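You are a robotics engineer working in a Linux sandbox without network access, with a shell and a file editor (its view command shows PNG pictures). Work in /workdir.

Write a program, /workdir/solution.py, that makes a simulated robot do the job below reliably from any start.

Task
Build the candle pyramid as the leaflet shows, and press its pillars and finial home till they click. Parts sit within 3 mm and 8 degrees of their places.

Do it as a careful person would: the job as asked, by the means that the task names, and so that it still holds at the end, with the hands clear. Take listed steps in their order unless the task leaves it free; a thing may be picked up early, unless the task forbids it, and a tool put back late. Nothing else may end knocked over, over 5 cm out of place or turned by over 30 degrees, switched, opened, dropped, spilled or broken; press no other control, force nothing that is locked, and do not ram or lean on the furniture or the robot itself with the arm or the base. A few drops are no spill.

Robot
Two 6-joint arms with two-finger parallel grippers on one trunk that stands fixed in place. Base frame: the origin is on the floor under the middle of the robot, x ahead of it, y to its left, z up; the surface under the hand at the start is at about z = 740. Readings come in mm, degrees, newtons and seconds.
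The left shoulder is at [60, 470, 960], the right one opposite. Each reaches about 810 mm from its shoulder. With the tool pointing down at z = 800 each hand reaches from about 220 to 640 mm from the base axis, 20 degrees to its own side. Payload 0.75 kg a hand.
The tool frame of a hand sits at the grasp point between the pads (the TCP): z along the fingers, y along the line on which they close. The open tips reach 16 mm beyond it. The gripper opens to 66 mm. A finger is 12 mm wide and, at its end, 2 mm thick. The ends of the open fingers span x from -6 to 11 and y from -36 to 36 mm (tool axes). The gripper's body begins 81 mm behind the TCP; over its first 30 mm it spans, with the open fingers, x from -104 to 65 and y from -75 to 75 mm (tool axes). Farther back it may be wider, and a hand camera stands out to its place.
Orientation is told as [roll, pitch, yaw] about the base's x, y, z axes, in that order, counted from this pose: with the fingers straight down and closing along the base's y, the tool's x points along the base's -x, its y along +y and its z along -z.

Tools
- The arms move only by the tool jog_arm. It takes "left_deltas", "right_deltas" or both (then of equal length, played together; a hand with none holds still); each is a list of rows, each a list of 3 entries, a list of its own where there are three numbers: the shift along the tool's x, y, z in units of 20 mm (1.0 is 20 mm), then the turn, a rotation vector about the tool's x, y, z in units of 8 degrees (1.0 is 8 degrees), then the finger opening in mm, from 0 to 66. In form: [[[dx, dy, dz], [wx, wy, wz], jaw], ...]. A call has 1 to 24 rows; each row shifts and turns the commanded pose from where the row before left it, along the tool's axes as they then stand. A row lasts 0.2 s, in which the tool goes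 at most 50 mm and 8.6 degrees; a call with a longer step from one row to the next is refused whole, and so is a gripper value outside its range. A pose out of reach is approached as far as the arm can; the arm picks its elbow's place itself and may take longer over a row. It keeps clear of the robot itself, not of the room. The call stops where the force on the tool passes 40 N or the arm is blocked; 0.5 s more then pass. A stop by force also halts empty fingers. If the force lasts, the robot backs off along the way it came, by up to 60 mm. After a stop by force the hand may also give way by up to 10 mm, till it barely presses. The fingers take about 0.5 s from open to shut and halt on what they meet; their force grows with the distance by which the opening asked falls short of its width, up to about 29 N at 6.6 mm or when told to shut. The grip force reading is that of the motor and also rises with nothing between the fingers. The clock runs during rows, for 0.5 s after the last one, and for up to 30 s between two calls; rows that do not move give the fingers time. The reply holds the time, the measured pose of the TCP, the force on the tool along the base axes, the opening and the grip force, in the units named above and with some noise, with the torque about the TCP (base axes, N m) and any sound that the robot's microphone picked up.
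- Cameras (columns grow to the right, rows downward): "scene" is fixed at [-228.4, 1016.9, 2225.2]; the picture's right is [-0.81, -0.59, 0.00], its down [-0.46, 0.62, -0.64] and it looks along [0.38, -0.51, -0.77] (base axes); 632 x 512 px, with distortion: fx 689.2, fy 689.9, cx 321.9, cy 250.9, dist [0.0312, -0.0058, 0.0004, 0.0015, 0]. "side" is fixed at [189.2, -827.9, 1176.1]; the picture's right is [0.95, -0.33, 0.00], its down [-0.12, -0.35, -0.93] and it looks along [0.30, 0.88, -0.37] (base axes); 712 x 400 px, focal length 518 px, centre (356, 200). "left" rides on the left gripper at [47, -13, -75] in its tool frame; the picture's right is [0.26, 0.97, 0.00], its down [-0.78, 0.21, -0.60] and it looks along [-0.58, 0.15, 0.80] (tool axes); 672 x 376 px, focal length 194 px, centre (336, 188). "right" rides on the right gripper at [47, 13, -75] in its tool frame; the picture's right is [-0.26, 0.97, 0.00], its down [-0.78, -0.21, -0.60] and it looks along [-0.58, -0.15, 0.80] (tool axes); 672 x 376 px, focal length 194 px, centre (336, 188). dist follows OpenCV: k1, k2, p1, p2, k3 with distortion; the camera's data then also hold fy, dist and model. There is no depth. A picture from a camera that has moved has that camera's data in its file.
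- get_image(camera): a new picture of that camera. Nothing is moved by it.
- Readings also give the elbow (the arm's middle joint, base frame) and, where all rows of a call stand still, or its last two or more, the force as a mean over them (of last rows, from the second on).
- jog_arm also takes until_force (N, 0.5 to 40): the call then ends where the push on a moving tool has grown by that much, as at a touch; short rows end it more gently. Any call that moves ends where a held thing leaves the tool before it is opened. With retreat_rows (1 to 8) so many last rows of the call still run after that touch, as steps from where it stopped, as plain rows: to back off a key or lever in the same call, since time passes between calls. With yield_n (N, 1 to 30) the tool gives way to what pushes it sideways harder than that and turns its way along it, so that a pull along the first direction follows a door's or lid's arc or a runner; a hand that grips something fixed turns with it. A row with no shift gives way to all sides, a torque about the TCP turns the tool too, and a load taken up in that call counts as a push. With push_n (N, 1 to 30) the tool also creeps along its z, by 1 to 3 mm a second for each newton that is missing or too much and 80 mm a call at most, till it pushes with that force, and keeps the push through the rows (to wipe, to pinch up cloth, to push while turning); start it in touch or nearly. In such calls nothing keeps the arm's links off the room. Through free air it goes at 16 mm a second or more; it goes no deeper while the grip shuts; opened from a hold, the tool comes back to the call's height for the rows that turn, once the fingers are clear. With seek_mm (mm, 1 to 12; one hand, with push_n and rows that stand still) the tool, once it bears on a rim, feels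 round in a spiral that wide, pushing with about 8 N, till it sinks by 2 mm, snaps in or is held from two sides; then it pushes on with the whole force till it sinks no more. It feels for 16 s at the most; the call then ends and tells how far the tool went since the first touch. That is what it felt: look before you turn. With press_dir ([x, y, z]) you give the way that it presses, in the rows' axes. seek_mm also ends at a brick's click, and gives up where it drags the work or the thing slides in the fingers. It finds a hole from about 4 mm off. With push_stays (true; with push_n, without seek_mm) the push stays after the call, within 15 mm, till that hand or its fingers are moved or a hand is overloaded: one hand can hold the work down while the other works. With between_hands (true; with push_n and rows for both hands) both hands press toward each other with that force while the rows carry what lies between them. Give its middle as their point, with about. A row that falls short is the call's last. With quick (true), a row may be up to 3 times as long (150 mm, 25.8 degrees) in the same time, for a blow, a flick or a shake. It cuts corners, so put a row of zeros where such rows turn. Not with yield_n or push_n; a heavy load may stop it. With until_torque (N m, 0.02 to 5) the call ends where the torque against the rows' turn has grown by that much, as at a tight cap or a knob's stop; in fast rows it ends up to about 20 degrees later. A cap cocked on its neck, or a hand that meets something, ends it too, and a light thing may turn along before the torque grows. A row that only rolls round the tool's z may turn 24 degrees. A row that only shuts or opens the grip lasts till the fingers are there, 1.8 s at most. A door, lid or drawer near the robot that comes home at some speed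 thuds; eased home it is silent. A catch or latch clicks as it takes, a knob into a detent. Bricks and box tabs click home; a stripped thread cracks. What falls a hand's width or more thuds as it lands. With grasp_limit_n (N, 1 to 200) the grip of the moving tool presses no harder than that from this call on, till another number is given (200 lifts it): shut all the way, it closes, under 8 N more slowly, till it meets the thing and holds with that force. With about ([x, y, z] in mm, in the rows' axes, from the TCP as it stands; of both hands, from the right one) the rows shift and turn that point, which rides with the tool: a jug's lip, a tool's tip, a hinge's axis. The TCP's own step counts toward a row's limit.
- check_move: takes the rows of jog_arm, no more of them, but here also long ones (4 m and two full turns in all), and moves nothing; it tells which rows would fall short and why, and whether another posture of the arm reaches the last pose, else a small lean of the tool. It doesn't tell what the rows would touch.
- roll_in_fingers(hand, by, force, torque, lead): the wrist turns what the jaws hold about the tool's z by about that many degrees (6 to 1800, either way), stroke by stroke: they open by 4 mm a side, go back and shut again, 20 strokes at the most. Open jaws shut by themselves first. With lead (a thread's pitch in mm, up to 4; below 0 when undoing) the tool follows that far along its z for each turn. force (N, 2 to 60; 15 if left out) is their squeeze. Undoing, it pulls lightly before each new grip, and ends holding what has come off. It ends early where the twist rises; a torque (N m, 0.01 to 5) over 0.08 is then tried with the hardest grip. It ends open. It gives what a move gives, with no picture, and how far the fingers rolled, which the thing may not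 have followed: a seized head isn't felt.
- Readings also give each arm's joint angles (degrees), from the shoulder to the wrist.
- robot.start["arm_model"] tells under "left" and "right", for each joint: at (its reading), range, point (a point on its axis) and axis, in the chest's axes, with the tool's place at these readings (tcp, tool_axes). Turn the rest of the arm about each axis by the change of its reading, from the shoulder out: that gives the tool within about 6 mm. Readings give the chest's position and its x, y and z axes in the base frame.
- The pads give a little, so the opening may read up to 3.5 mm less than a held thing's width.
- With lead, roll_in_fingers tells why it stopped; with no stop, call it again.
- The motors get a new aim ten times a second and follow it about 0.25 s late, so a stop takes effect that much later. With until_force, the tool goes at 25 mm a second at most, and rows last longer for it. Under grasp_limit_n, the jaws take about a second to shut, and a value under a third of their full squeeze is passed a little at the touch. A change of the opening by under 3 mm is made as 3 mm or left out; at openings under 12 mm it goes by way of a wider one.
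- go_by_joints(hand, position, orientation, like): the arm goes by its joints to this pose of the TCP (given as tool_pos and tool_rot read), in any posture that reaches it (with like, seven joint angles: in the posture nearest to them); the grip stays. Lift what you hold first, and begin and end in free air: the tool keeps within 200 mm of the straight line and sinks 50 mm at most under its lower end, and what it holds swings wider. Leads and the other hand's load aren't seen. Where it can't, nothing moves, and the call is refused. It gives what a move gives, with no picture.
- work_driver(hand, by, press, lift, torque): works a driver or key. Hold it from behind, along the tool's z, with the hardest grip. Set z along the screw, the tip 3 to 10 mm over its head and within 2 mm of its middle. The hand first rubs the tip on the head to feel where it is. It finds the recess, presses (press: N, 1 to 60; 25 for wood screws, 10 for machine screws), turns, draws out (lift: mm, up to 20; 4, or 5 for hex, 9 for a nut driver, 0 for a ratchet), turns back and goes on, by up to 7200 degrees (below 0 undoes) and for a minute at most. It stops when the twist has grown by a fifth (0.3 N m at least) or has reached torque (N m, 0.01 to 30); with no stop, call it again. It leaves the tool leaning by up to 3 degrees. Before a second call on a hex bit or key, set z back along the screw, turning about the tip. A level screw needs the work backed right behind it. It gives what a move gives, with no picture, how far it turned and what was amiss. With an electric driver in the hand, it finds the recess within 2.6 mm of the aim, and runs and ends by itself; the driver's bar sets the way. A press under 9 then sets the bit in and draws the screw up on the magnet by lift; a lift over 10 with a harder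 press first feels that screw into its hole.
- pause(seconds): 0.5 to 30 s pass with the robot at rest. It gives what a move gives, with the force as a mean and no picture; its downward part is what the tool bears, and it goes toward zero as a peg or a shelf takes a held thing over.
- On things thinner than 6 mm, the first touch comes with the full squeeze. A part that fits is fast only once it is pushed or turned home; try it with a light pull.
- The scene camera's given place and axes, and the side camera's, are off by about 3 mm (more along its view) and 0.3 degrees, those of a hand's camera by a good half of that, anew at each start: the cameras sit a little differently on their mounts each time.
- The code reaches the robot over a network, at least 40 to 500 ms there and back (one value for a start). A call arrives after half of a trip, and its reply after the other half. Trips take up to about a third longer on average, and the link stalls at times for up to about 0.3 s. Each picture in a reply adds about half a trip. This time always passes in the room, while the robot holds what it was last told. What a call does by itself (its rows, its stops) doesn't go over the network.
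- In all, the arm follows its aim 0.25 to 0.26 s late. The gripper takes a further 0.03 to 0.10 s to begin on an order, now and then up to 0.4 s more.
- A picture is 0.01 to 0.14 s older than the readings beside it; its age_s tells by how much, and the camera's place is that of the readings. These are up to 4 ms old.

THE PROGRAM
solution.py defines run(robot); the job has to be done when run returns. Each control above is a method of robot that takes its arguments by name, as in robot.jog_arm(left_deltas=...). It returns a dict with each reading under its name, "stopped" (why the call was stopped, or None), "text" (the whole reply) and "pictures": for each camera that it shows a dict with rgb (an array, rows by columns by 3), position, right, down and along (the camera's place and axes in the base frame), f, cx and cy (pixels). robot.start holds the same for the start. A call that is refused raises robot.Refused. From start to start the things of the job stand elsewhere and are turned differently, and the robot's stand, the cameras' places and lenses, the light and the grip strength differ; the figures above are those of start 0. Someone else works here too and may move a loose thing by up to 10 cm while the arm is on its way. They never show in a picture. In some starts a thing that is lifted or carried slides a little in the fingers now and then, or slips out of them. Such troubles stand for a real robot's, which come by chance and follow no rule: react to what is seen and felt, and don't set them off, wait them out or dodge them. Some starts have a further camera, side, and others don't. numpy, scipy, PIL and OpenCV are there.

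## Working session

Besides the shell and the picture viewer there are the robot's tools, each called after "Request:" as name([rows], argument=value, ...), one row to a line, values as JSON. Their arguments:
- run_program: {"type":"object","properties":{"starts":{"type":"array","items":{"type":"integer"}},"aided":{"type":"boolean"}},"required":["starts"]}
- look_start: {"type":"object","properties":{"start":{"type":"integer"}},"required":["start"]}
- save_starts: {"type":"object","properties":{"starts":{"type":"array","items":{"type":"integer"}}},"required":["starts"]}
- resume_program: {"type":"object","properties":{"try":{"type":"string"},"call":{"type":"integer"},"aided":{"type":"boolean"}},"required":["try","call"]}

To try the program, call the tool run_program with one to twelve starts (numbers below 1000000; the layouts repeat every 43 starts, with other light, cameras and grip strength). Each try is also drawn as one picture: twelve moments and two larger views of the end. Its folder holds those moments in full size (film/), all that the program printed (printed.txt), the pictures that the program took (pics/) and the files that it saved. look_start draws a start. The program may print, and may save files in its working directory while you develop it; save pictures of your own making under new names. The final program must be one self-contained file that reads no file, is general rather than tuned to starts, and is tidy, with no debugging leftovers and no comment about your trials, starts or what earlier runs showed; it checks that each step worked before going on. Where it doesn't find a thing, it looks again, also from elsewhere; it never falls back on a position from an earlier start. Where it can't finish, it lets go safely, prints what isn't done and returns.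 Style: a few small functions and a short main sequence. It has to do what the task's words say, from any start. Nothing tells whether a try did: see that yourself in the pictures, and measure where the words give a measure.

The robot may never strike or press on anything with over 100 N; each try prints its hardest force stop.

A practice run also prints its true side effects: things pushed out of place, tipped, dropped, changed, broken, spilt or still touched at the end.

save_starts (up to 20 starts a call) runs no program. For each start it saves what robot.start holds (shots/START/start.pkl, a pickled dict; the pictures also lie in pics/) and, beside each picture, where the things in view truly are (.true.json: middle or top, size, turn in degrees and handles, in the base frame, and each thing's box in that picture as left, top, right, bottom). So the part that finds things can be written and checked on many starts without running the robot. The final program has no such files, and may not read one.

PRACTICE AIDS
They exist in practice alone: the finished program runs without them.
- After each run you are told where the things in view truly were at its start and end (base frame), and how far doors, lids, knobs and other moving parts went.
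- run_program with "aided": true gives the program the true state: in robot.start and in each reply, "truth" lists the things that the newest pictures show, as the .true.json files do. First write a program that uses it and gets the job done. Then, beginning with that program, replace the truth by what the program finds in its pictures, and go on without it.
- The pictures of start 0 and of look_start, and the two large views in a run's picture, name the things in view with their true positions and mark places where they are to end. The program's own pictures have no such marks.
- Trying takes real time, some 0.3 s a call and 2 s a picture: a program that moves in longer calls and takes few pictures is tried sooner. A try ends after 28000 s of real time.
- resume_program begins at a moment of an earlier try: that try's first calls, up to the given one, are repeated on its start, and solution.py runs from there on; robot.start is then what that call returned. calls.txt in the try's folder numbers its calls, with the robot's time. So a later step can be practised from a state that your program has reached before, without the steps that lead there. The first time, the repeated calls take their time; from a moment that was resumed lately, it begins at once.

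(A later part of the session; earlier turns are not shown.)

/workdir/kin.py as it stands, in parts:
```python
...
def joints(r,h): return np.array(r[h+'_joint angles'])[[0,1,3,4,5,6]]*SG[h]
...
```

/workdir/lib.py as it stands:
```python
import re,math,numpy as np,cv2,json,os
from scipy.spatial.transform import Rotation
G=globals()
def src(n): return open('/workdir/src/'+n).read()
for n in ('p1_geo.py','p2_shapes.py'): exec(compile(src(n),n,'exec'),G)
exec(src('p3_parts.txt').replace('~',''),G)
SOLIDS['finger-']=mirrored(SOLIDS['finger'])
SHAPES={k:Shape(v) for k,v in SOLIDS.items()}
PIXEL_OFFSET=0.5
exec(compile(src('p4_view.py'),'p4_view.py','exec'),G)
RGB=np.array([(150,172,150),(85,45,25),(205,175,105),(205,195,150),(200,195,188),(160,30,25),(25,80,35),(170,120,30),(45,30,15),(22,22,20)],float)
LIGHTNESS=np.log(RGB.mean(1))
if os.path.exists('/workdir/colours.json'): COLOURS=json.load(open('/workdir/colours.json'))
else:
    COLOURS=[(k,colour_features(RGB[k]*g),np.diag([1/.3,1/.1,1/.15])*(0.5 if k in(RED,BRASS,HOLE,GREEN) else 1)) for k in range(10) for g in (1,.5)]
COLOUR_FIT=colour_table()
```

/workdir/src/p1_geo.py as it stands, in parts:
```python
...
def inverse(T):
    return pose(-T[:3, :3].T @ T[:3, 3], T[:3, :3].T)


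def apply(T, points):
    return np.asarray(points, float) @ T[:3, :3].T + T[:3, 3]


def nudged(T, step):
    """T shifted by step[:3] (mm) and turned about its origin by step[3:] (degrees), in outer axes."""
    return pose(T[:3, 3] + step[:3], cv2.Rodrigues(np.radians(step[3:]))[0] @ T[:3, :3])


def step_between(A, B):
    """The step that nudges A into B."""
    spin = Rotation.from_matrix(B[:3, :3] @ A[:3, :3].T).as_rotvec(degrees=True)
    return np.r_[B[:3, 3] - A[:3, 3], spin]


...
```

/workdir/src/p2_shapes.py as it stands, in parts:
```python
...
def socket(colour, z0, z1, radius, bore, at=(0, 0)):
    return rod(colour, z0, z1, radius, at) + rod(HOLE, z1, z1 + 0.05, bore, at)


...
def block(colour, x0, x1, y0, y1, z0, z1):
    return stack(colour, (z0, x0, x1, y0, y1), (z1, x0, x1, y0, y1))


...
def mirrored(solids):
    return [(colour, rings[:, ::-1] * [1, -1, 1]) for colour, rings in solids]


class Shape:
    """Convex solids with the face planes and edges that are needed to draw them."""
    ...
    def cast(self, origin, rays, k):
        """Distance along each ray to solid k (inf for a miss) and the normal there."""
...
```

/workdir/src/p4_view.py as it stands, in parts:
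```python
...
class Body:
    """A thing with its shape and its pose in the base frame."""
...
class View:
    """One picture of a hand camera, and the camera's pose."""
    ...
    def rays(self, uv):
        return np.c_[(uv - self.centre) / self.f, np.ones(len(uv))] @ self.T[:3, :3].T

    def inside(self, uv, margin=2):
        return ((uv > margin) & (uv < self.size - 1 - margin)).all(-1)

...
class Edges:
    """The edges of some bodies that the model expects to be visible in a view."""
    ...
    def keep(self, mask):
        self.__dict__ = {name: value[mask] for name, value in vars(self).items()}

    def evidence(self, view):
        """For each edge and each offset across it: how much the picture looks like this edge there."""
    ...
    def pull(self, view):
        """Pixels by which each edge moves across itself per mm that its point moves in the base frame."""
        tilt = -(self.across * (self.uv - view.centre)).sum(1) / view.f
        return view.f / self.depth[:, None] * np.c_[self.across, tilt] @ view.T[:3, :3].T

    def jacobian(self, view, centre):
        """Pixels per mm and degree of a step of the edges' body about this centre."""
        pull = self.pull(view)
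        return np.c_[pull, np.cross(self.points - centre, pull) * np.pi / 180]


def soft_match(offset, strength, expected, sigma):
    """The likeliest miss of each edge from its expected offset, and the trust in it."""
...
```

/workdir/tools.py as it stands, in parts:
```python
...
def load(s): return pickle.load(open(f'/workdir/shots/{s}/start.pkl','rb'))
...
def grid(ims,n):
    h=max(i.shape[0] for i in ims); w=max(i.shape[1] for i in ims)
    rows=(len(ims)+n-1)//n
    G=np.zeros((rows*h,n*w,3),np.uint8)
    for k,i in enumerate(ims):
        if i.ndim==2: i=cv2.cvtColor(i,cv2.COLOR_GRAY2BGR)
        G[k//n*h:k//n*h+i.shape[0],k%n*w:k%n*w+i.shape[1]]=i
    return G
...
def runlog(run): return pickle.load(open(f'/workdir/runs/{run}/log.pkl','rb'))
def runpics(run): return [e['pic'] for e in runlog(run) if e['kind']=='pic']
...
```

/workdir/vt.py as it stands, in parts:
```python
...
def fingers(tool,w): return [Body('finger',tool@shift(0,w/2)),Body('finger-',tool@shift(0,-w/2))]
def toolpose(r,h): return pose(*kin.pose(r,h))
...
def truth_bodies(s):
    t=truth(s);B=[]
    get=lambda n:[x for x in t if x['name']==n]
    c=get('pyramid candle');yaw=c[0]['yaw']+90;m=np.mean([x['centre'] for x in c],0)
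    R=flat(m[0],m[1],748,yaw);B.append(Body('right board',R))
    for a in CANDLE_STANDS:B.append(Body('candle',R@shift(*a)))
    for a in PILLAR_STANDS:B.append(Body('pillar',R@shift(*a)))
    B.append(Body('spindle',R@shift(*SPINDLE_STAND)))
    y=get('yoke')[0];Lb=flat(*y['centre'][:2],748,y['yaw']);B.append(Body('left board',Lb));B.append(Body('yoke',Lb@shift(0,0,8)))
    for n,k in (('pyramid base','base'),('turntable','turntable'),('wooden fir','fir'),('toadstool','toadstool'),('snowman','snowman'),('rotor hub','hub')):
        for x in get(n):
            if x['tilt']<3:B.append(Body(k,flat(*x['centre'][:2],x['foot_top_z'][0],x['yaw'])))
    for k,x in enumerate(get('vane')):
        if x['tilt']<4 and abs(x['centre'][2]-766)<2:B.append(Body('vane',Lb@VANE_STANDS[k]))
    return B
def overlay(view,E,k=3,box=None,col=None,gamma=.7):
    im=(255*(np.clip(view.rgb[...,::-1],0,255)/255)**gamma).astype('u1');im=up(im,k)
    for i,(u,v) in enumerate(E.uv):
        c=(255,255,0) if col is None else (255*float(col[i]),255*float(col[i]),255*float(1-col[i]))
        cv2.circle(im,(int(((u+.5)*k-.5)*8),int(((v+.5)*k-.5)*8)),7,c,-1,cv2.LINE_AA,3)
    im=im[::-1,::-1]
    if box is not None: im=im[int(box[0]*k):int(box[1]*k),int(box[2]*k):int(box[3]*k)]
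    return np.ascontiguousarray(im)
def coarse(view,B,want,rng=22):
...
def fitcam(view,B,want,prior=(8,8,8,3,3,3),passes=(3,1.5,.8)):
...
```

View /workdir/v/a.png

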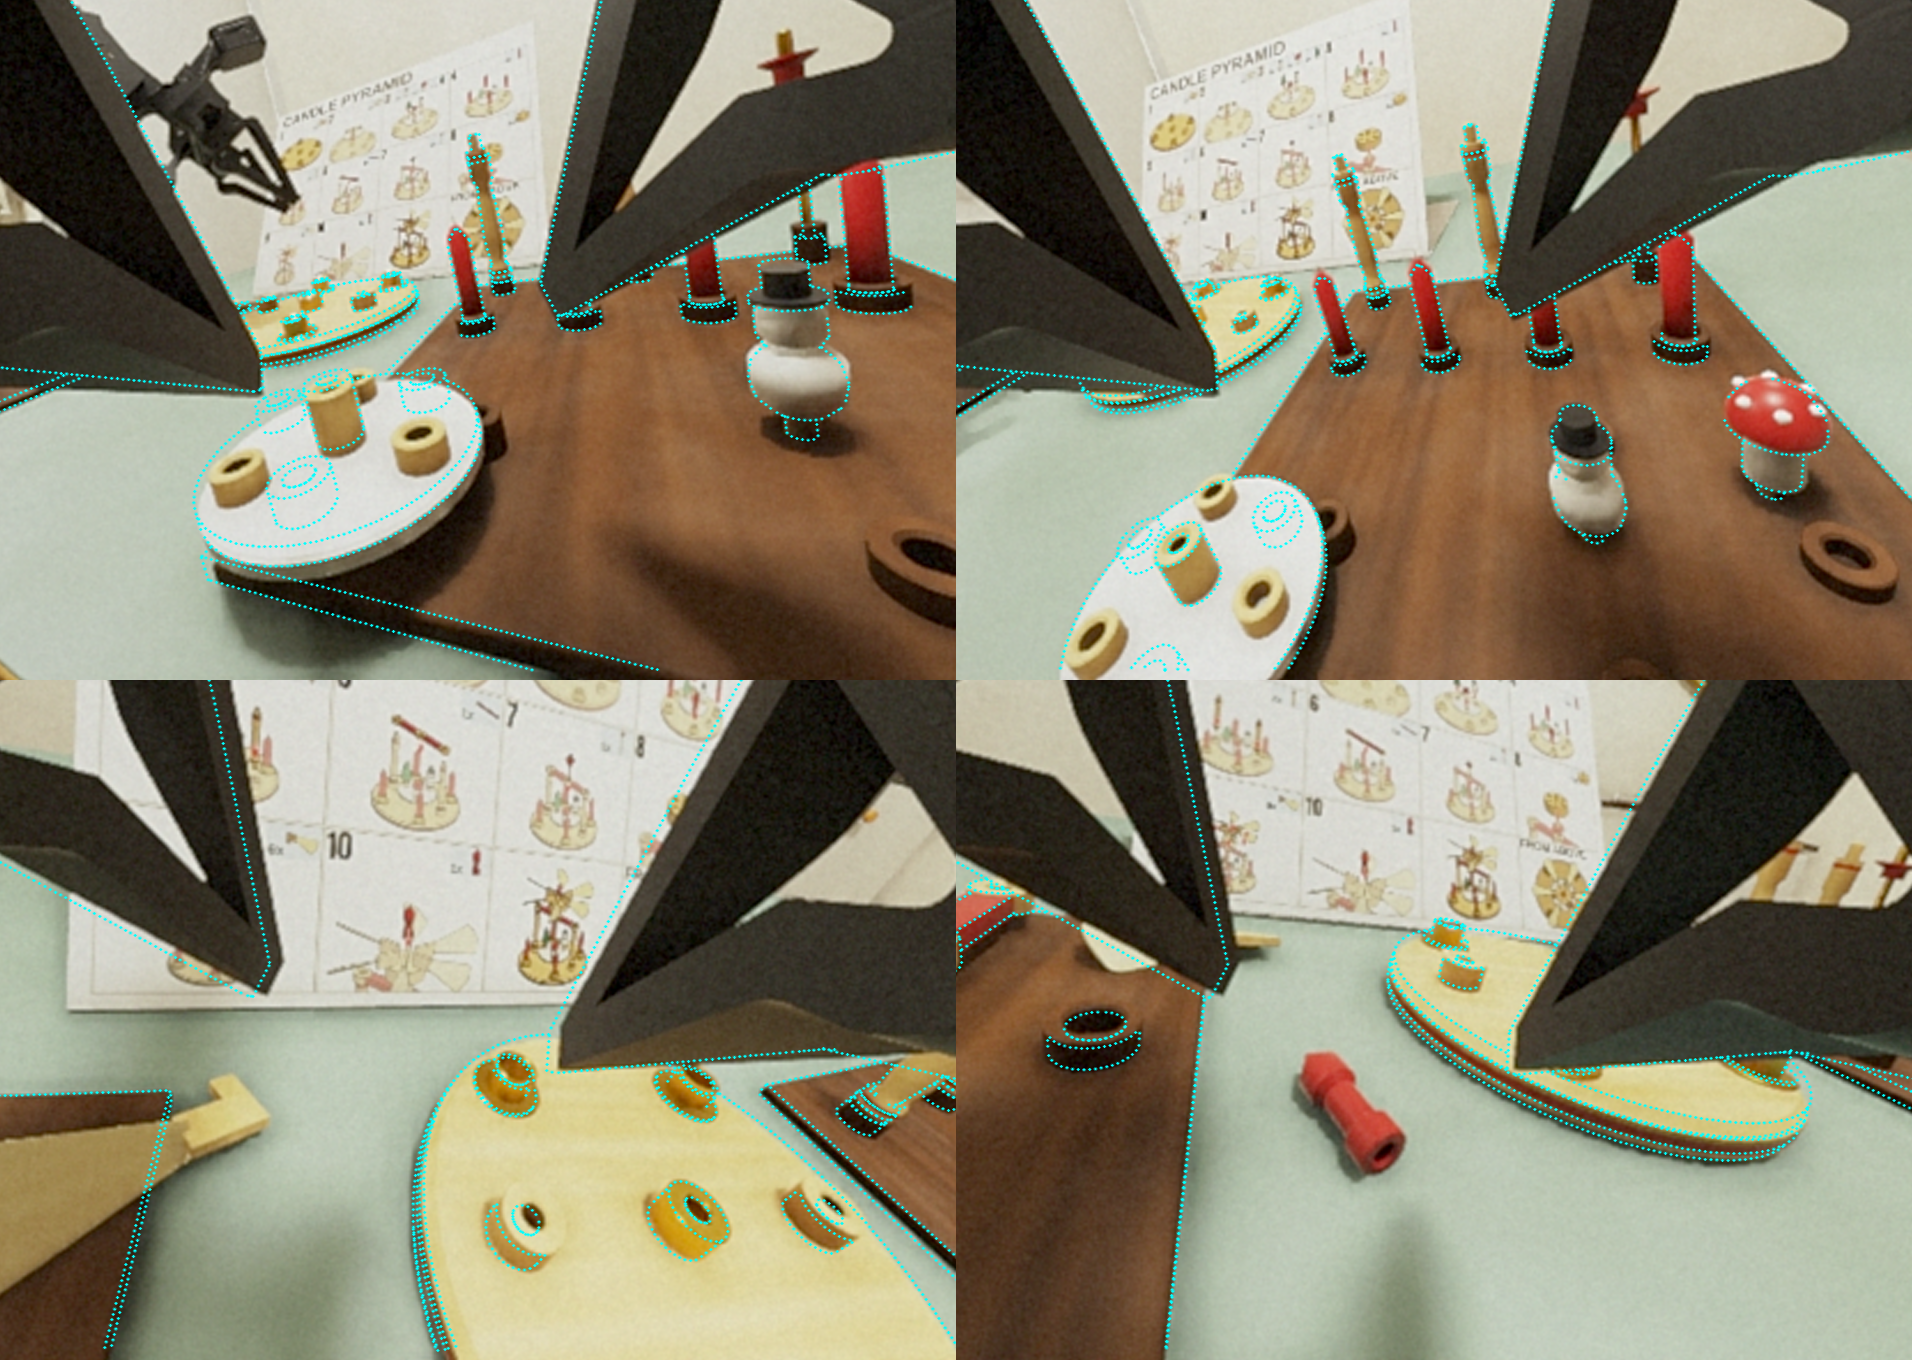

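```bash
cd /workdir; sed -i 's/turn("z", 0 + 120 \* k)/turn("z", 90 + 120 * k)/' src/p3_parts.txt; cat > ba.py <<'E'
from vt import *
import lib,time,sys
PAT=re.compile(r'(-?\d+\.?\d*)~')
class Par:
    def __init__(s):
        s.text=src('p3_parts.txt');s.v=np.array([float(x) for x in PAT.findall(s.text)]);c=iter(range(999))
        s.code=compile(PAT.sub(lambda m:'P_[%d]'%next(c),s.text),'x','exec');s.v0=s.v.copy()
    def solids(s,v):
        g=dict(lib.G,P_=v);exec(s.code,g);S=g['SOLIDS'];S['finger-']=mirrored(S['finger']);return S
    def build(s):
        S=s.solids(s.v)
        for k in S: SHAPES[k]=Shape(S[k])
        s.d={k:{} for k in S}
        for j in range(len(s.v)):
            v=s.v.copy();v[j]+=1e-4;S2=s.solids(v)
            for k in S:
                if any(np.abs(a[1]-b[1]).max()>0 for a,b in zip(S[k],S2[k])): s.d[k][j]=((Shape(S2[k]).edges[:,:2]-SHAPES[k].edges[:,:2])/1e-4).astype('f4')
    def save(s):
        c=iter(s.v);open('/workdir/src/p3_parts.txt','w').write(PAT.sub(lambda m:('%.1f'%next(c)).replace('.0','')+'~',s.text))
def getview(x):
    v=View(x['pic'],x.get('gain',1));v.T=x['T'];return v
def bodies_of(x,S,M):
    B=S[x['scene']];F=fingers(x['T']@M[x['mount']],x['w']);return B+F
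def iterate(X,S,M,M0,par,sig,shape=True,prior=1.0,damp=1.0):
    par.build();n=len(par.v);idx={}
    for k,B in S.items():
        for i,b in enumerate(B): idx[k,i]=n;n+=6
    for k in M: idx[k]=n;n+=6
    H=np.zeros((n,n));g=np.zeros(n);back=[];tot=[]
    for x in X:
        v=getview(x);B=bodies_of(x,S,M)
        for b in B:b.shape=SHAPES[b.kind]
        nb=len(B)-2;E=Edges(v,B,list(range(len(B))))
        tool=v.T@M[x['mount']]
        E.keep(((E.body>=nb)|(E.owner<nb).all(1)))
        off,st=E.evidence(v);miss,w=soft_match(off,st,np.zeros(len(off)),sig);pull=E.pull(v)
        cols=[];Js=[]
        Jc=-E.jacobian(v,v.T[:3,3])*(E.body<nb)[:,None];Jp=np.zeros((len(w),len(par.v)))
        for i in np.unique(E.body):
            m=E.body==i;b=B[i];ei=E.source[m,0].astype(int);al=E.source[m,1:];pl=pull[m]@b.T[:3,:3]
            if shape:
                for j,d in par.d[b.kind].items(): Jp[m,j]=((d[ei,0]*(1-al)+d[ei,1]*al)*pl).sum(1)
            if i<nb: Js.append(E.jacobian(v,b.T[:3,3])*m[:,None]);cols+=range(idx[x['scene'],i],idx[x['scene'],i]+6)
        Jm=E.jacobian(v,v.T[:3,3])*(E.body>=nb)[:,None];Jm=np.c_[Jm[:,:3]@v.T[:3,:3],Jm[:,3:]@v.T[:3,:3]]
        w=w*np.where(E.body>=nb,np.where(apply(inverse(tool),E.points)[:,2]>-30,.3,.03),1)
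        J=np.hstack([Jp]+Js+[Jm]);cols=np.r_[np.arange(len(par.v)),cols,idx[x['mount']]+np.arange(6)].astype(int)
        W=np.diag(1/np.array([8,8,8,3,3,3.])**2);A=(Jc*w[:,None]).T@Jc;x['H']=A.copy();A+=W;Bc=(Jc*w[:,None]).T@J;gc=(Jc*w[:,None]).T@miss-W@step_between(x['T0'],x['T'])
        Ai=np.linalg.inv(A);H[np.ix_(cols,cols)]+=(J*w[:,None]).T@J-Bc.T@Ai@Bc;g[cols]+=(J*w[:,None]).T@miss-Bc.T@Ai@gc
        back.append((Ai,Bc,gc,cols));m=E.body<nb;x['q']=w[m].mean() if m.any() else 0;x['n']=m.sum();tot.append((w[m].sum(),m.sum(),(w*miss**2)[m].sum()))
    k=len(par.v);H[np.arange(k),np.arange(k)]+=prior*4
    for key,B in S.items():
        for i,b in enumerate(B):
            a=idx[key,i];W=np.diag(20/np.array(b.sig,float)**2);H[a:a+6,a:a+6]+=W;g[a:a+6]-=W@step_between(b.T0,b.T)
    for key in M:
        a=idx[key];W=np.diag(100/np.array([1.5,1.5,1.5,.2,.2,.2])**2);H[a:a+6,a:a+6]+=W;g[a:a+6]-=W@mstep(M0[key],M[key])
    d=np.linalg.solve(H,g)*damp;par.v+=d[:k];par.info=np.diag(H)[:k]
    for key,B in S.items():
        for i,b in enumerate(B): b.T=nudged(b.T,d[idx[key,i]:idx[key,i]+6])
    for key in M: M[key]=nudged(np.eye(4),d[idx[key]:idx[key]+6])@M[key]
    for x,(Ai,Bc,gc,cols) in zip(X,back): x['T']=nudged(x['T'],Ai@(gc*damp-Bc@d[cols]))
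    t=np.sum(tot,0);print('sig',sig,'inl %.3f rms %.3f'%(t[0]/t[1],np.sqrt(t[2]/t[0])),'dpar %.2f'%np.abs(d[:k]).max(),flush=True)
def mstep(A,B): return step_between(np.eye(4),B@inverse(A))
def setup(B):
    for b in B:
        b.T0=b.T.copy()
        b.sig={'right board':(3,3,.001,.001,.001,1),'left board':(3,3,.001,.001,.001,1),'base':(.3,.3,.001,.001,.001,.5),'turntable':(.3,.3,.01,.05,.05,1),'hub':(.3,.3,.01,.01,.01,2),
          'candle':(.5,.5,.01,.2,.2,.01),'pillar':(3,3,.01,1,1,.01),'spindle':(3,3,.01,2,2,.01),'yoke':(.3,.3,.01,.05,.05,.3),'vane':(2,2,.5,1,1,1)}.get(b.kind,(.4,.4,.01,.1,.1,.01))
    return B
def dump(X,S,M,M0): pickle.dump(([{k:v for k,v in x.items() if k!='pic'} for x in X],{k:[{a:v for a,v in vars(b).items() if a!='shape'} for b in B] for k,B in S.items()},M,M0),open('/workdir/ba.pkl','wb'))
def undump():
    X,S,M,M0=pickle.load(open('/workdir/ba.pkl','rb'));C={}
    for x in X:
        if x['run'] not in C:C[x['run']]=runpics(x['run'])
        x['pic']=C[x['run']][x['i']]
    for k in S:
        B=[]
        for d in S[k]: b=Body(d['kind'],d['T']);b.__dict__.update(d);B.append(b)
        S[k]=B
    return X,S,M,M0
E
cat > /tmp/t2.py <<'E'
import sys; sys.path.insert(0,'/workdir')
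from ba import *
R={'006_start0':None,'006_start43':range(9,31),'006_start86':range(9,31),'007_start43':None,'007_start86':[0,1],'007_start215':[0,3],'007_start172':[0,1,2],'007_start129':[0,1],
'008_start3':None,'008_start8':None,'008_start13':None,'008_start24':None,'008_start33':None}
X=[];S={};M={};M0={}
for run,sel in R.items():
    L=runlog(run);s=int(run.split('start')[1]);sc=s%43
    if sc not in S:S[sc]=setup(truth_bodies(sc))
    B=S[sc];i=-1;last={}
    for li,e in enumerate(L):
        if e['kind']!='pic':continue
        i+=1;h=e['cam']
        if h not in('left','right') or (sel is not None and i not in sel):continue
        v=View(e['pic']);T0=v.T.copy();tool=toolpose(e['r'],h);m=inverse(v.T)@tool;w=e['r'][h+'_width'];M.setdefault((s,h),m);M0.setdefault((s,h),m)
        want=list(range(len(B)));c=coarse(v,B+fingers(tool,w),want)
        r=fitcam(v,B+fingers(v.T@m,w),want)
        if r is None or r[1].sum()<120 or r[1].mean()<.2: continue
        near=h in last and np.linalg.norm(last[h]-T0[:3,3])<40 and run[:3]=='008';last[h]=T0[:3,3]
        X.append(dict(run=run,i=i,li=li,h=h,scene=sc,mount=(s,h),w=w,T=v.T,T0=T0,tool=tool,q=r[1].mean(),near=near,joints=kin.joints(e['r'],h)))
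    print(run,len(X),flush=True)
dump(X,S,M,M0)
E
export OMP_NUM_THREADS=1 OPENBLAS_NUM_THREADS=1; time python /tmp/t2.py
```

```text
006_start0 21
006_start43 40
006_start86 58
007_start43 69
007_start86 70
007_start215 72
007_start172 75
007_start129 77
008_start3 175
008_start8 273
008_start13 370
008_start24 468
008_start33 562
real	2m56.719s
user	2m54.450s
sys	0m2.158s
```

```bash
cd /workdir; cat > /tmp/t3.py <<'E'
import sys; sys.path.insert(0,'/workdir')
from ba import *
X,S,M,M0=undump();par=Par();Y=[x for x in X if not x['near']];print(len(Y))
for sig in eval(sys.argv[1]): iterate(Y,S,M,M0,par,sig,damp=1.4)
par.save();dump(X,S,M,M0)
print(src('p3_parts.txt').replace('~',''))
E
cat > /tmp/t4.py <<'E'
import sys; sys.path.insert(0,'/workdir')
from ba import *
X,S,M,M0=undump();ims=[]
for run,i,box in eval(sys.argv[1]):
    x=[x for x in X if x['run']==run and x['i']==i][0];v=getview(x);B=bodies_of(x,S,M);E=Edges(v,B,list(range(len(B))));off,st=E.evidence(v);miss,w=soft_match(off,st,np.zeros(len(off)),.8)
    ims.append(overlay(v,E,950/(box[3]-box[2]),box,np.clip(w*1.5,0,1)))
cv2.imwrite('/workdir/v/a.png',grid(ims,2))
E
export OMP_NUM_THREADS=1 OPENBLAS_NUM_THREADS=1; cp src/p3_parts.txt /tmp/parts0.txt; time python /tmp/t3.py "(3,2.5,2,2,1.5,1.5,1.2,1)"; python /tmp/t4.py "[('006_start43',17,(140,376,220,640)),('007_start43',4,(100,376,130,450)),('006_start43',20,(180,376,260,600)),('006_start43',9,(170,376,230,560))]"
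```

```text
221
sig 3 inl 0.556 rms 1.298 dpar 7.85
sig 2.5 inl 0.567 rms 0.828 dpar 3.69
sig 2 inl 0.564 rms 0.680 dpar 1.55
sig 2 inl 0.568 rms 0.670 dpar 1.48
sig 1.5 inl 0.550 rms 0.587 dpar 2.33p2_shapes.py:8: RuntimeWarning: invalid value encountered in scalar power
Traceback (most recent call last):
  File "/tmp/t3.py", line 4, in <module>
    for sig in eval(sys.argv[1]): iterate(Y,S,M,M0,par,sig,damp=1.4)
                                  ~~~~~~~^^^^^^^^^^^^^^^^^^^^^^^^^^^
  File "/workdir/ba.py", line 25, in iterate
    par.build();n=len(par.v);idx={}
    ~~~~~~~~~^^
  File "/workdir/ba.py", line 11, in build
    S=s.solids(s.v)
  File "/workdir/ba.py", line 9, in solids
    g=dict(lib.G,P_=v);exec(s.code,g);S=g['SOLIDS'];S['finger-']=mirrored(S['finger']);return S
                       ~~~~^^^^^^^^^^
  File "x", line 21, in <module>
  File "p2_shapes.py", line 16, in rod
    COLOUR_FIT=colour_table()
  File "p2_shapes.py", line 8, in turned
    SHAPES={k:Shape(v) for k,v in SOLIDS.items()}
                            ^^^^^^^^^^^^^^^^^^^^^
ValueError: cannot convert float NaN to integer

real	1m32.346s
user	1m31.624s
sys	0m0.668s
```

View /workdir/v/a.png

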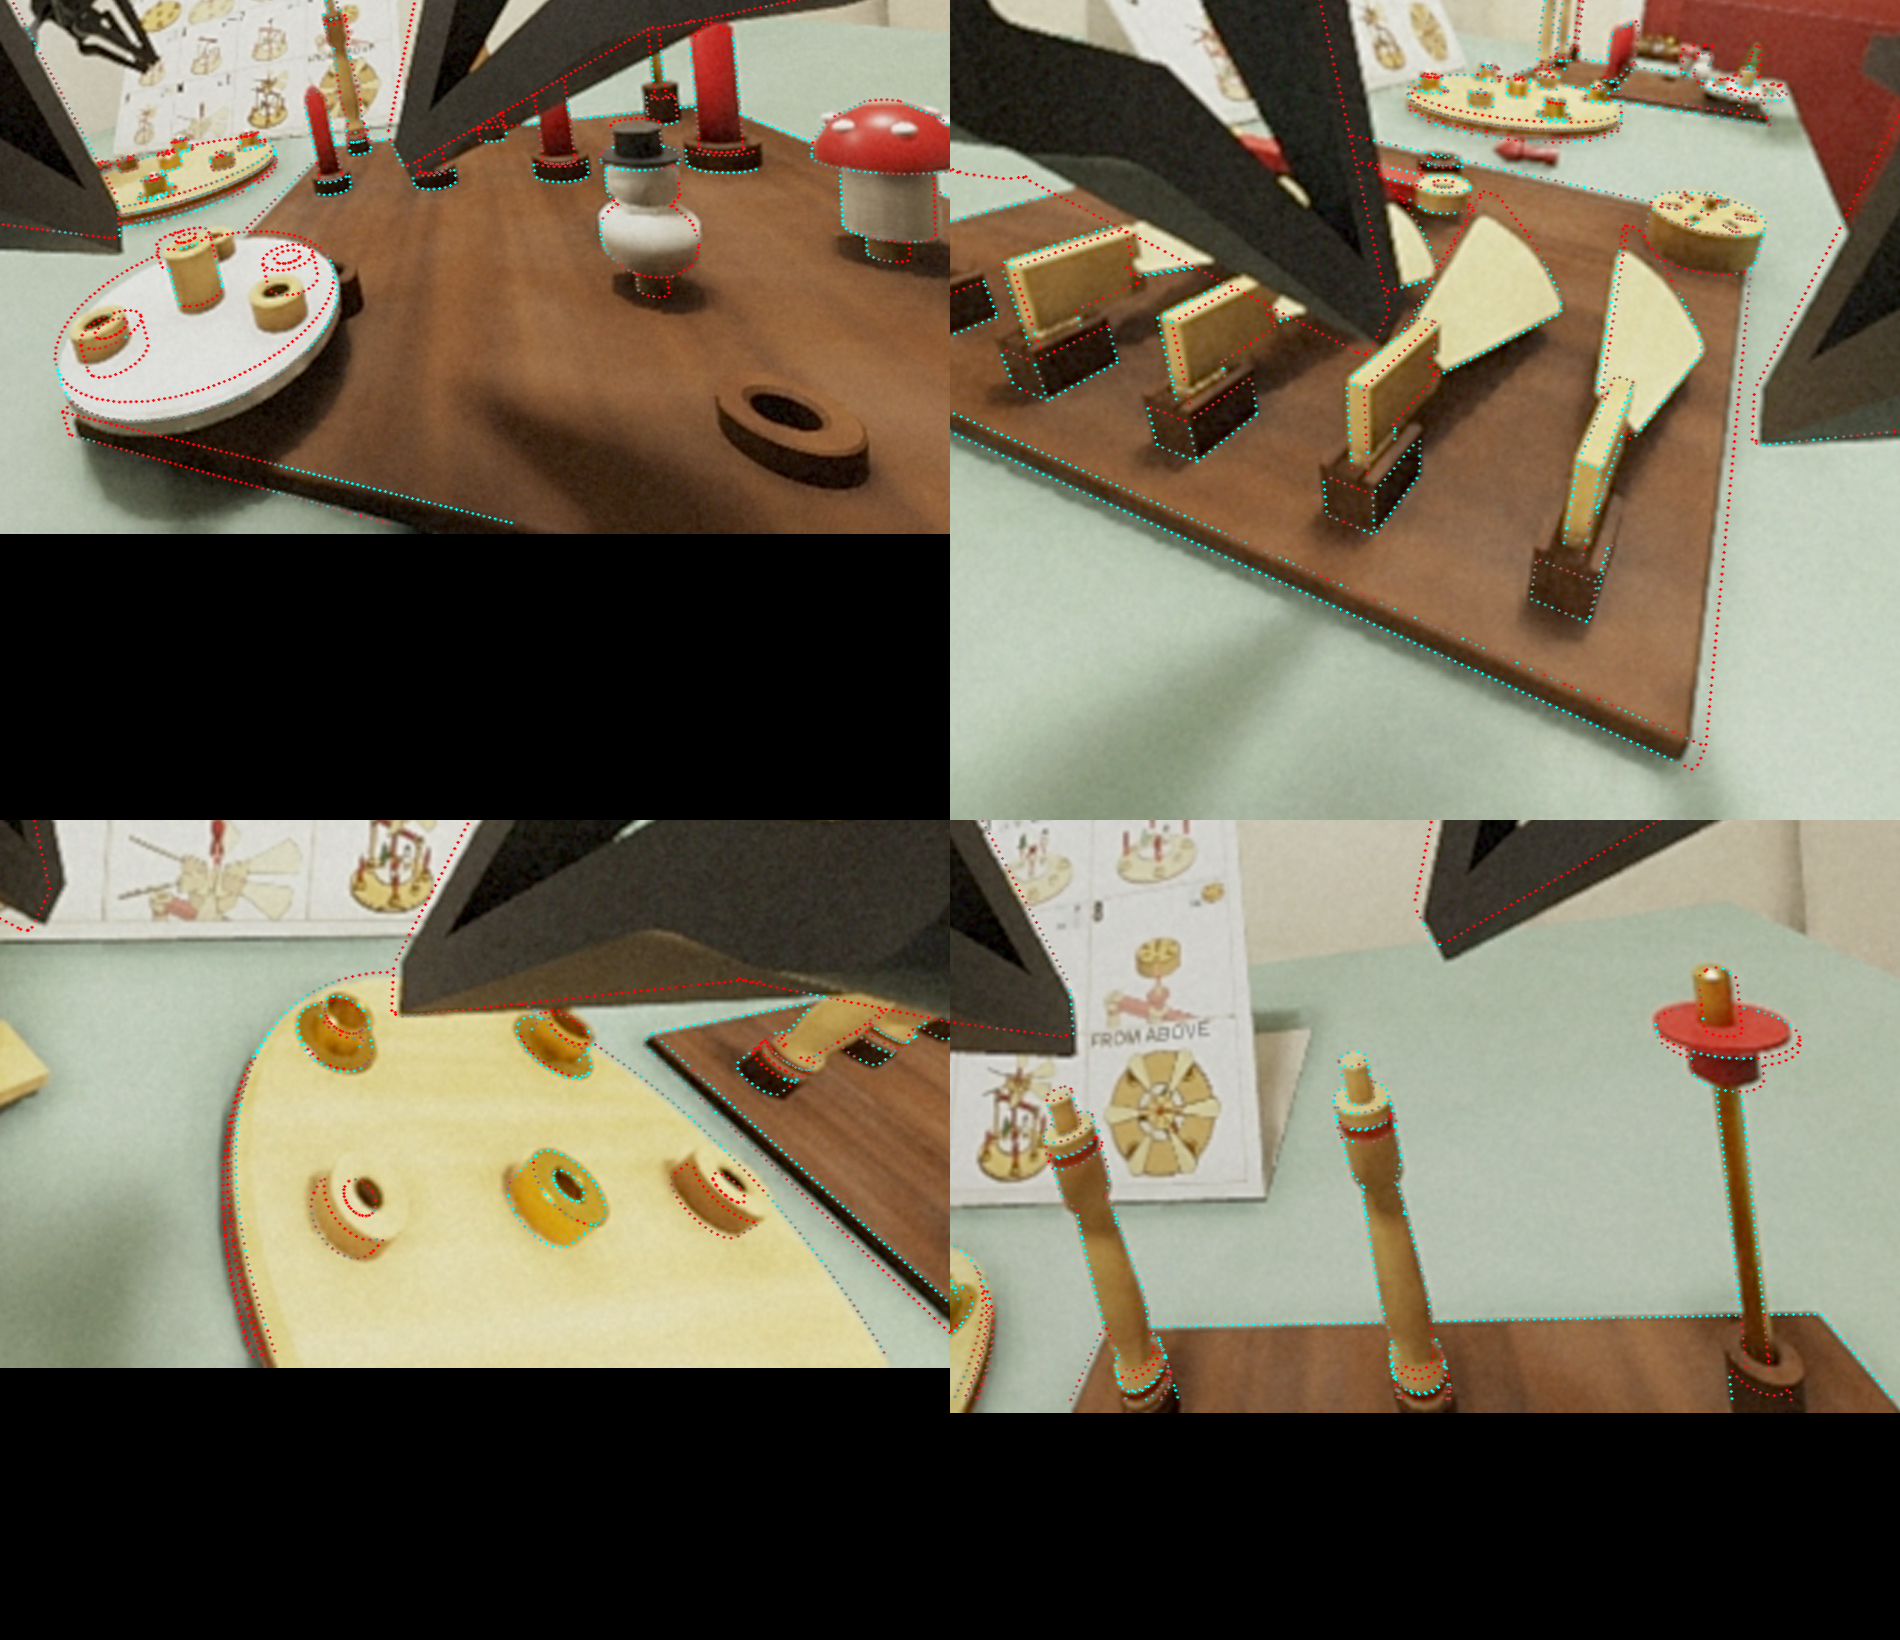

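```bash
cd /workdir; sed -i 's/turn("z", 90 + 120 \* k)/turn("z", 60 + 120 * k)/' src/p3_parts.txt
python - <<'E'
s=open('/workdir/ba.py').read()
s=s.replace("par.v+=d[:k];","par.v+=np.clip(d[:k],-np.maximum(.12*np.abs(par.v),.2),np.maximum(.12*np.abs(par.v),.2));")
s=s.replace("        J=np.hstack([Jp]","        w=w*np.clip(220/E.depth,0,1)**2;Jp*=(E.depth<330)[:,None]\n        J=np.hstack([Jp]")
s=s.replace("H[np.arange(k),np.arange(k)]+=prior*4","H[np.arange(k),np.arange(k)]+=prior*4;g[:k]-=(par.v-par.v0)*.5")
open('/workdir/ba.py','w').write(s)
s=open('/workdir/src/p3_parts.txt').read()
s=s.replace("socket(WOOD, DISC, 27~, 10~, 4.5~)","socket(WOOD, DISC, 30~, 10~, 4.2~)").replace("rod(WHITE, 18~, 23~, 44~) + socket(WOOD, 23~, 42~","rod(WHITE, 18~, PLATE, 44~) + socket(WOOD, PLATE, 42~").replace("socket(WOOD, 23~, 31~","socket(WOOD, PLATE, 30~").replace("DISC = 16~","DISC = 16~\nPLATE = 22~").replace("block(BOARD, -210~","block(BOARD, -207~").replace("block(BOARD, -184~, 112~, -132~, 128~","block(BOARD, -181~, 112~, -130~, 126~").replace("(-37, -19.5~, 21~, 6~, 20~)","(-37, -19.5~, 21~, 6~, 24~)")
open('/workdir/src/p3_parts.txt','w').write(s)
E
export OMP_NUM_THREADS=1 OPENBLAS_NUM_THREADS=1; cp src/p3_parts.txt /tmp/parts0.txt; cp ba.pkl /tmp/ba0.pkl; time python /tmp/t3.py "(3,2.5,2,2,1.5,1.5,1.2,1,1,.8,.8)"; python /tmp/t4.py "[('006_start43',17,(140,376,220,640)),('007_start43',4,(100,336,130,550)),('006_start43',20,(170,376,260,600)),('006_start43',9,(170,376,230,560))]"
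```

```text
221
sig 3 inl 0.441 rms 1.440 dpar 7.88
sig 2.5 inl 0.451 rms 0.871 dpar 5.01
sig 2 inl 0.449 rms 0.678 dpar 2.76
sig 2 inl 0.452 rms 0.644 dpar 1.71
sig 1.5 inl 0.442 rms 0.569 dpar 1.32
sig 1.5 inl 0.436 rms 0.567 dpar 1.59
sig 1.2 inl 0.423 rms 0.528 dpar 1.05
sig 1 inl 0.414 rms 0.498 dpar 0.86
sig 1 inl 0.416 rms 0.496 dpar 0.85
sig 0.8 inl 0.400 rms 0.461 dpar 0.87
sig 0.8 inl 0.401 rms 0.456 dpar 0.78
CUPS = [(x * 50.1, y * 60.1) for x in (1, -1) for y in (1, -1)]
PILLAR_SOCKETS = [(x * 66.1, 0) for x in (1, -1)]
FIGURE_SOCKETS = [turn("z", 60 + 120 * k) @ shift(31.1) for k in range(3)]
SLOTS = [turn("z", 60 * k) @ shift(17.9) for k in range(6)]
CANDLE_STANDS = [(0, y) for y in (93, 31, -31, -93)]
PILLAR_STANDS = [(80.1, 92.9), (80.2, -2)]
SPINDLE_STAND = (80.2, -96.9)
VANE_STANDS = [shift(-180.2 + 48 * k, 147.8, 18.7) @ turn("z", -90) for k in range(6)]
FINIAL_STAND = (-30, -60.8)
DISC = 14.9
PLATE = 21.8

SOLIDS = {
    "base": rod(WOOD, 0, 5.9, 97.2) + rod(RED, 6.3, 11.3, 98.1) + rod(WOOD, 11.6, DISC, 98.3)
    + socket(BRASS, DISC, 29.8, 10.6, 4.2)
    + copies(socket(WOOD, DISC, 29.6, 10.7, 3.9), [shift(*at) for at in PILLAR_SOCKETS])
    + copies(rod(BRASS, DISC, 18.9, 14.9) + socket(BRASS, DISC, 30.6, 9.4, 7.2), [shift(*at) for at in CUPS]),
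    "turntable": rod(BRASS, 0, 18, 3) + rod(WHITE, 21.1, PLATE, 44.3) + socket(WOOD, PLATE, 41.3, 7.6, 2.9)
    + copies(socket(WOOD, PLATE, 30.5, 7.7, 3.9), FIGURE_SOCKETS),
    "fir": rod(WOOD, 0, 8, 3.9) + rod(WOOD, 10.9, 14, 3.3) + turned(GREEN, (18.2, 11.9), (28, 4.9))
    + turned(GREEN, (31.8, 10), (41, 5)) + turned(GREEN, (44, 7.5), (57.2, 0.5)),
    "toadstool": rod(WOOD, 0, 8, 0.7) + rod(WHITE, 8.9, 30, 8)
    + turned(RED, (30.4, 12.4), (34, 12.4), (40, 10.1), (45.8, 3)),
    "snowman": rod(WOOD, 0, 8, 1.8) + turned(WHITE, (9.1, 6.9), (12, 9.9), (17, 11.4), (22, 11.4), (28, 10))
    + turned(WHITE, (27, 6.1), (31, 7.2), (37, 8.4), (41, 6.7)) + rod(BLACK, 43.1, 43.3, 9) + rod(BLACK, 43, 52.4, 5.4),
    "candle": turned(RED, (0, 6.8), (62.5, 6.9), (68.4, 2.2)),
    "pillar": rod(WOOD, 0, 10, 4) + rod(WOOD, 12.1, 14, 4.8) + rod(RED, 16.8, 18.4, 6.6) + rod(WOOD, 18, 20.1, 7.8)
    + turned(WOOD, (23, 7.6), (44.6, 7.3), (72.1, 6.4)) + turned(WOOD, (75, 6.2), (81.7, 5.8))
    + turned(WOOD, (85, 5.7), (90.5, 7.7), (104, 7.4)) + rod(RED, 106, 109.6, 8.2) + rod(WOOD, 108, 113.7, 8)
    + rod(WOOD, 113, 125.3, 3.9),
    "spindle": rod(BRASS, 0, 110, 2.6) + rod(RED, 107.7, 119, 7.2) + rod(RED, 119.9, 121.4, 13.8)
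    + turned(BRASS, (121, 3.2), (135, 4), (135.2, 2)),
    "yoke": block(RED, -60, 60, -8, 8.1, 0.8, 9.7)
    + copies(socket(WOOD, 0, 9.5, 12, 4.2), [shift(*at) for at in PILLAR_SOCKETS]) + socket(WOOD, 0, 9.9, 12.1, 3.2),
    "hub": rod(WOOD, 0, 19.7, 26.9) + rod(WOOD, 19, 28.9, 2.9) + copies(block(HOLE, -5, 5, -2.5, 2.5, 19, 19.05), SLOTS),
    "vane": block(WOOD, -4.3, 4.2, -2, 2, -10, 0) + block(WOOD, -3.7, 25.1, -2.6, 2.5, -2.3, 15.9)
    + copies(leaf(BLADE, 1.5, (21.9, 6.3), (80.3, 20.5), (84.8, 18.1), (91.1, 4.4)), [shift(0, 0, 7.5) @ turn("x", 39)]),
    "finial": socket(RED, 0, 10, 7.5, 3) + rod(RED, 10, 30, 5.5) + turned(RED, (28, 5.5), (31, 7.5), (35, 7.5), (45, 0.7)),
    "right board": block(BOARD, -182.5, 111.5, -131, 127.2, -8, 0)
    + copies(socket(BOARD, 0, 11.1, 12, 7.5), [shift(*at) for at in CANDLE_STANDS])
    + copies(rod(BOARD, 0, 13.5, 9), [shift(*at) for at in PILLAR_STANDS])
    + rod(BOARD, 0, 22.9, 8.2, SPINDLE_STAND),
    "left board": block(BOARD, -207.8, 86.6, -90.2, 168.6, -8, 0) + socket(BOARD, 0, 9.3, 12.6, 8.1, FINIAL_STAND)
    + copies(block(BOARD, -8.4, 9.6, -6.8, 6.6, -18, -3.6), VANE_STANDS),
    "finger": stack(BLACK, (-37, -19.7, 19.1, 4.9, 26.7), (15.8, -0.3, 9.2, -0.5, 1.5))
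    + stack(BLACK, (-75, -23.6, 21.1, 9.7, 22.2), (-56, -22.1, 20, 9.1, 24.6)) + stack(BLACK, (-56, -25.3, 21, 6.5, 25), (-37, -20.3, 21, 5.1, 20))
    + copies(rod(BLACK, 4.5, 24.5, 9.1), [shift(18.9, 0, -49) @ turn("x", -90)]),
}

real	3m43.829s
user	3m42.565s
sys	0m0.430s
```

View /workdir/v/a.png

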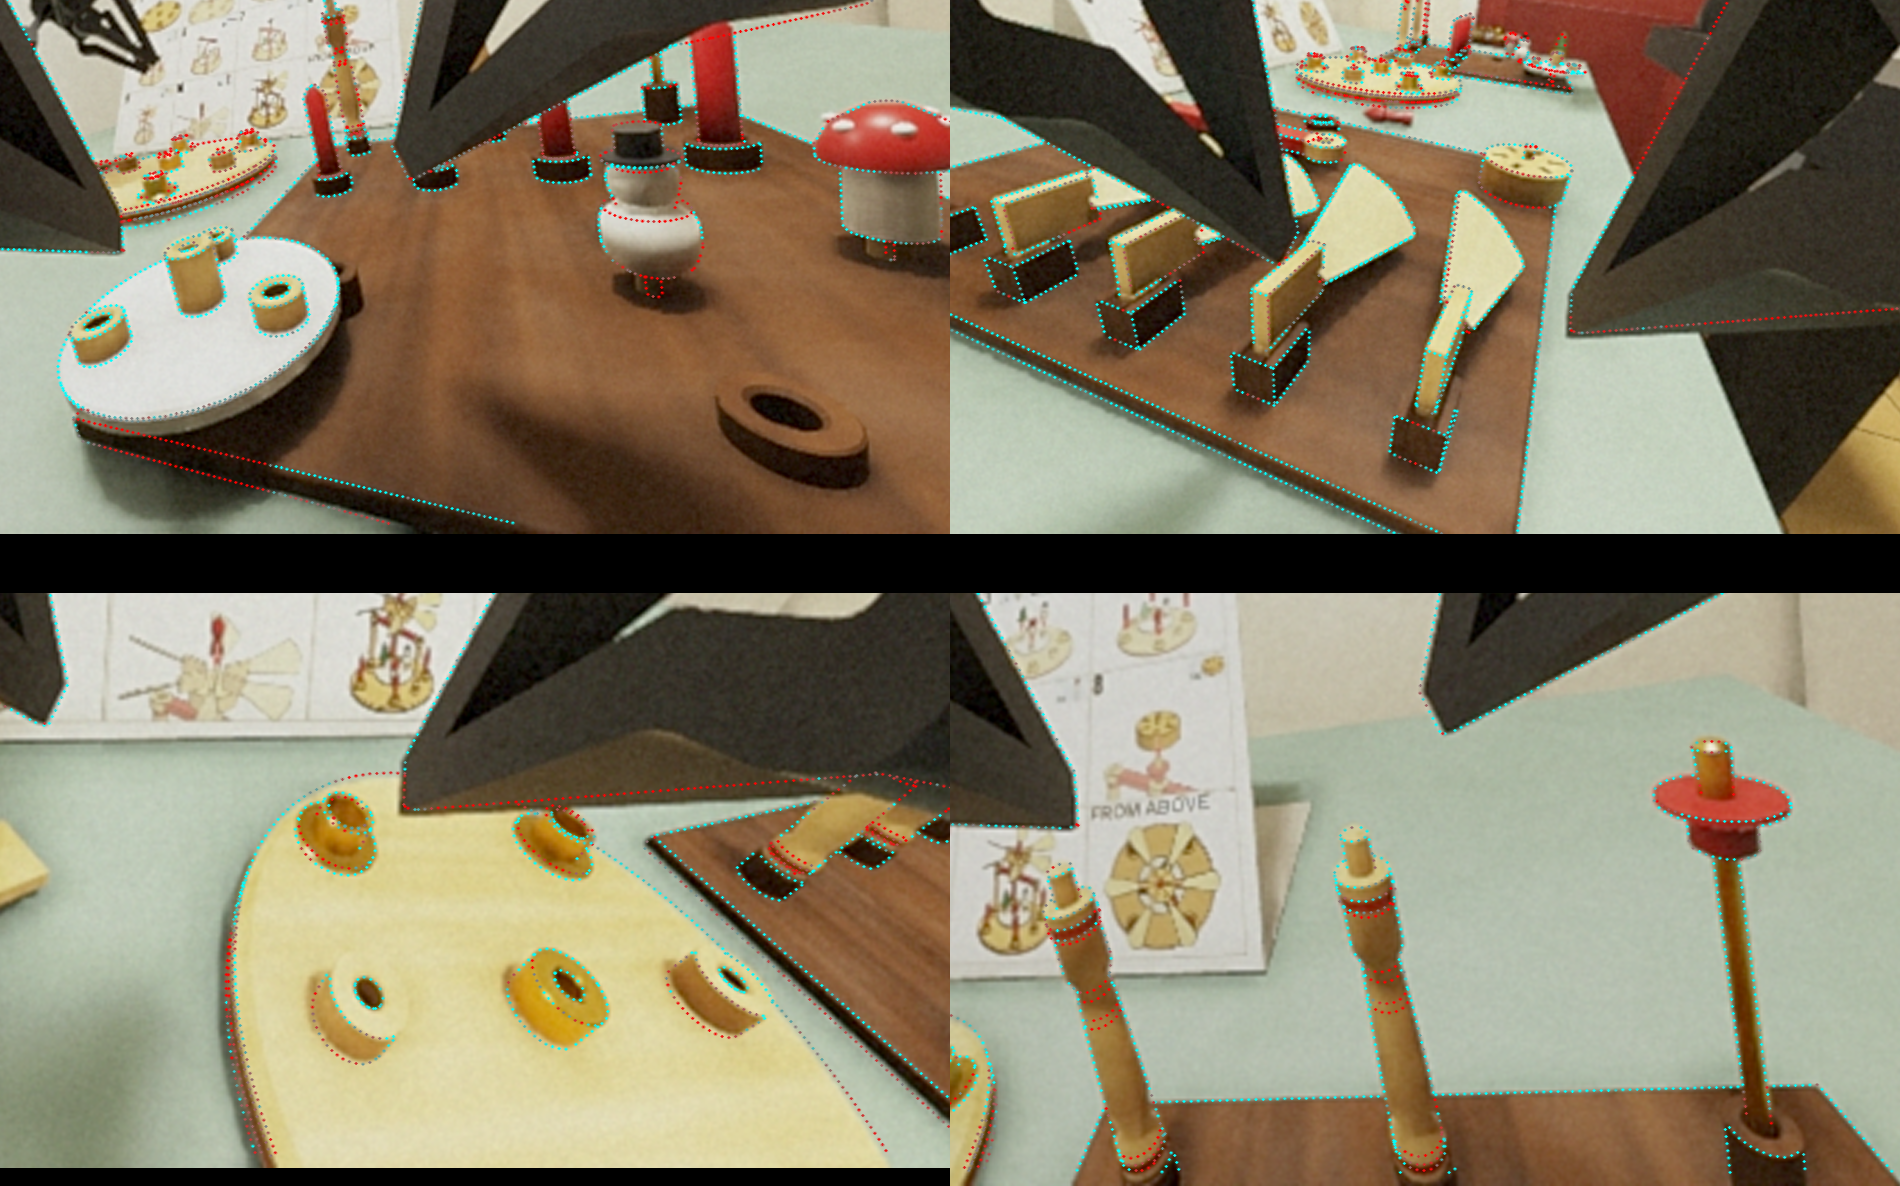

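```bash
cd /workdir; cat > /tmp/t5.py <<'E'
import sys; sys.path.insert(0,'/workdir')
from ba import *
X,S,M,M0=undump();Y=[x for x in X if not x['near']];rng=np.random.default_rng(0);D=[];last=None
for n,x in enumerate(Y):
    v=getview(x);B=bodies_of(x,S,M);E=Edges(v,B,list(range(len(B)-2)));E.keep(E.depth<330)
    uv=np.r_[rng.uniform([3,3],[668,372],(2500,2)),E.uv+E.across*rng.uniform(1.2,3,(len(E.uv),1))*rng.choice([-1,1],(len(E.uv),1))];uv=np.round(uv);uv=uv[v.inside(uv)]
    d,o,c,nr=v.cast(uv,B);ok=d<400
    for k in ((.9,0),(-.9,0),(0,.9),(0,-.9)): ok&=v.cast(uv+k,B)[2]==c
    P=v.T[:3,3]+v.rays(uv)*d[:,None];ok&=(c!=TABLE)|((P[:,0]>320)&(P[:,0]<650)&(np.abs(P[:,1])<400))
    sm=cv2.GaussianBlur(v.rgb,(0,0),.6);rgb=sm[uv[:,1].astype(int),uv[:,0].astype(int)]
    t=rgb[ok&(c==TABLE)]
    if len(t)>30:
        b=t.sum(1);m=np.median(t[(b>np.percentile(b,60))&(b<np.percentile(b,90))],0)
        if last!=x['mount'] or n%5==0:print(x['mount'],x['i'],np.round(m))
    last=x['mount'];D.append((x['mount'],rgb[ok],c[ok],(np.arange(len(uv))>=2500)[ok]))
pickle.dump(D,open('/workdir/coldata.pkl','wb'))
E
export OMP_NUM_THREADS=1; python /tmp/t5.py | sort | uniq | awk 'NR%3==0' | head -70
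```

```text
(0, 'left') 18 [169. 176. 145.]
(0, 'left') 24 [186. 194. 166.]
(0, 'left') 30 [192. 201. 172.]
(0, 'right') 17 [226. 233. 204.]
(0, 'right') 23 [210. 217. 187.]
(0, 'right') 29 [213. 220. 191.]
(13, 'left') 12 [160. 171. 153.]
(13, 'left') 32 [173. 186. 165.]
(13, 'left') 50 [161. 174. 153.]
(13, 'left') 68 [147. 160. 137.]
(13, 'left') 86 [164. 177. 157.]
(13, 'right') 23 [185. 196. 175.]
(13, 'right') 39 [175. 186. 164.]
(13, 'right') 57 [188. 200. 176.]
(13, 'right') 75 [193. 204. 183.]
(13, 'right') 93 [196. 207. 185.]
(215, 'right') 0 [113. 124.  94.]
(24, 'left') 2 [197. 199. 176.]
(24, 'left') 38 [200. 203. 175.]
(24, 'left') 56 [209. 211. 187.]
(24, 'left') 74 [182. 185. 160.]
(24, 'right') 1 [183. 198. 183.]
(24, 'right') 3 [164. 178. 163.]
(24, 'right') 45 [170. 184. 169.]
(24, 'right') 63 [170. 186. 169.]
(24, 'right') 81 [180. 195. 179.]
(3, 'left') 12 [171. 183. 155.]
(3, 'left') 38 [156. 167. 143.]
(3, 'left') 56 [161. 175. 144.]
(3, 'left') 80 [166. 178. 153.]
(3, 'right') 1 [176. 187. 166.]
(3, 'right') 33 [168. 179. 156.]
(3, 'right') 51 [176. 189. 163.]
(3, 'right') 69 [184. 196. 173.]
(3, 'right') 93 [177. 190. 166.]
(33, 'left') 38 [194. 208. 183.]
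(33, 'left') 50 [172. 187. 159.]
(33, 'left') 68 [166. 179. 156.]
(33, 'left') 92 [179. 192. 169.]
(33, 'right') 3 [167. 173. 146.]
(33, 'right') 45 [153. 160. 132.]
(33, 'right') 63 [181. 186. 157.]
(33, 'right') 87 [161. 165. 139.]
(43, 'left') 16 [162. 177. 151.]
(43, 'left') 20 [157. 172. 146.]
(43, 'left') 26 [164. 179. 154.]
(43, 'right') 17 [172. 183. 162.]
(43, 'right') 23 [164. 175. 156.]
(43, 'right') 29 [174. 185. 166.]
(8, 'left') 12 [175. 180. 153.]
(8, 'left') 32 [155. 161. 133.]
(8, 'left') 50 [160. 167. 140.]
(8, 'left') 68 [163. 169. 142.]
(8, 'left') 86 [172. 177. 147.]
(8, 'right') 23 [186. 193. 165.]
(8, 'right') 39 [202. 211. 180.]
(8, 'right') 63 [194. 202. 171.]
(8, 'right') 81 [197. 206. 171.]
(86, 'left') 0 [145. 159. 131.]
(86, 'left') 24 [162. 174. 147.]
(86, 'left') 30 [178. 191. 163.]
(86, 'right') 23 [226. 232. 206.]
(86, 'right') 29 [201. 209. 182.]
```

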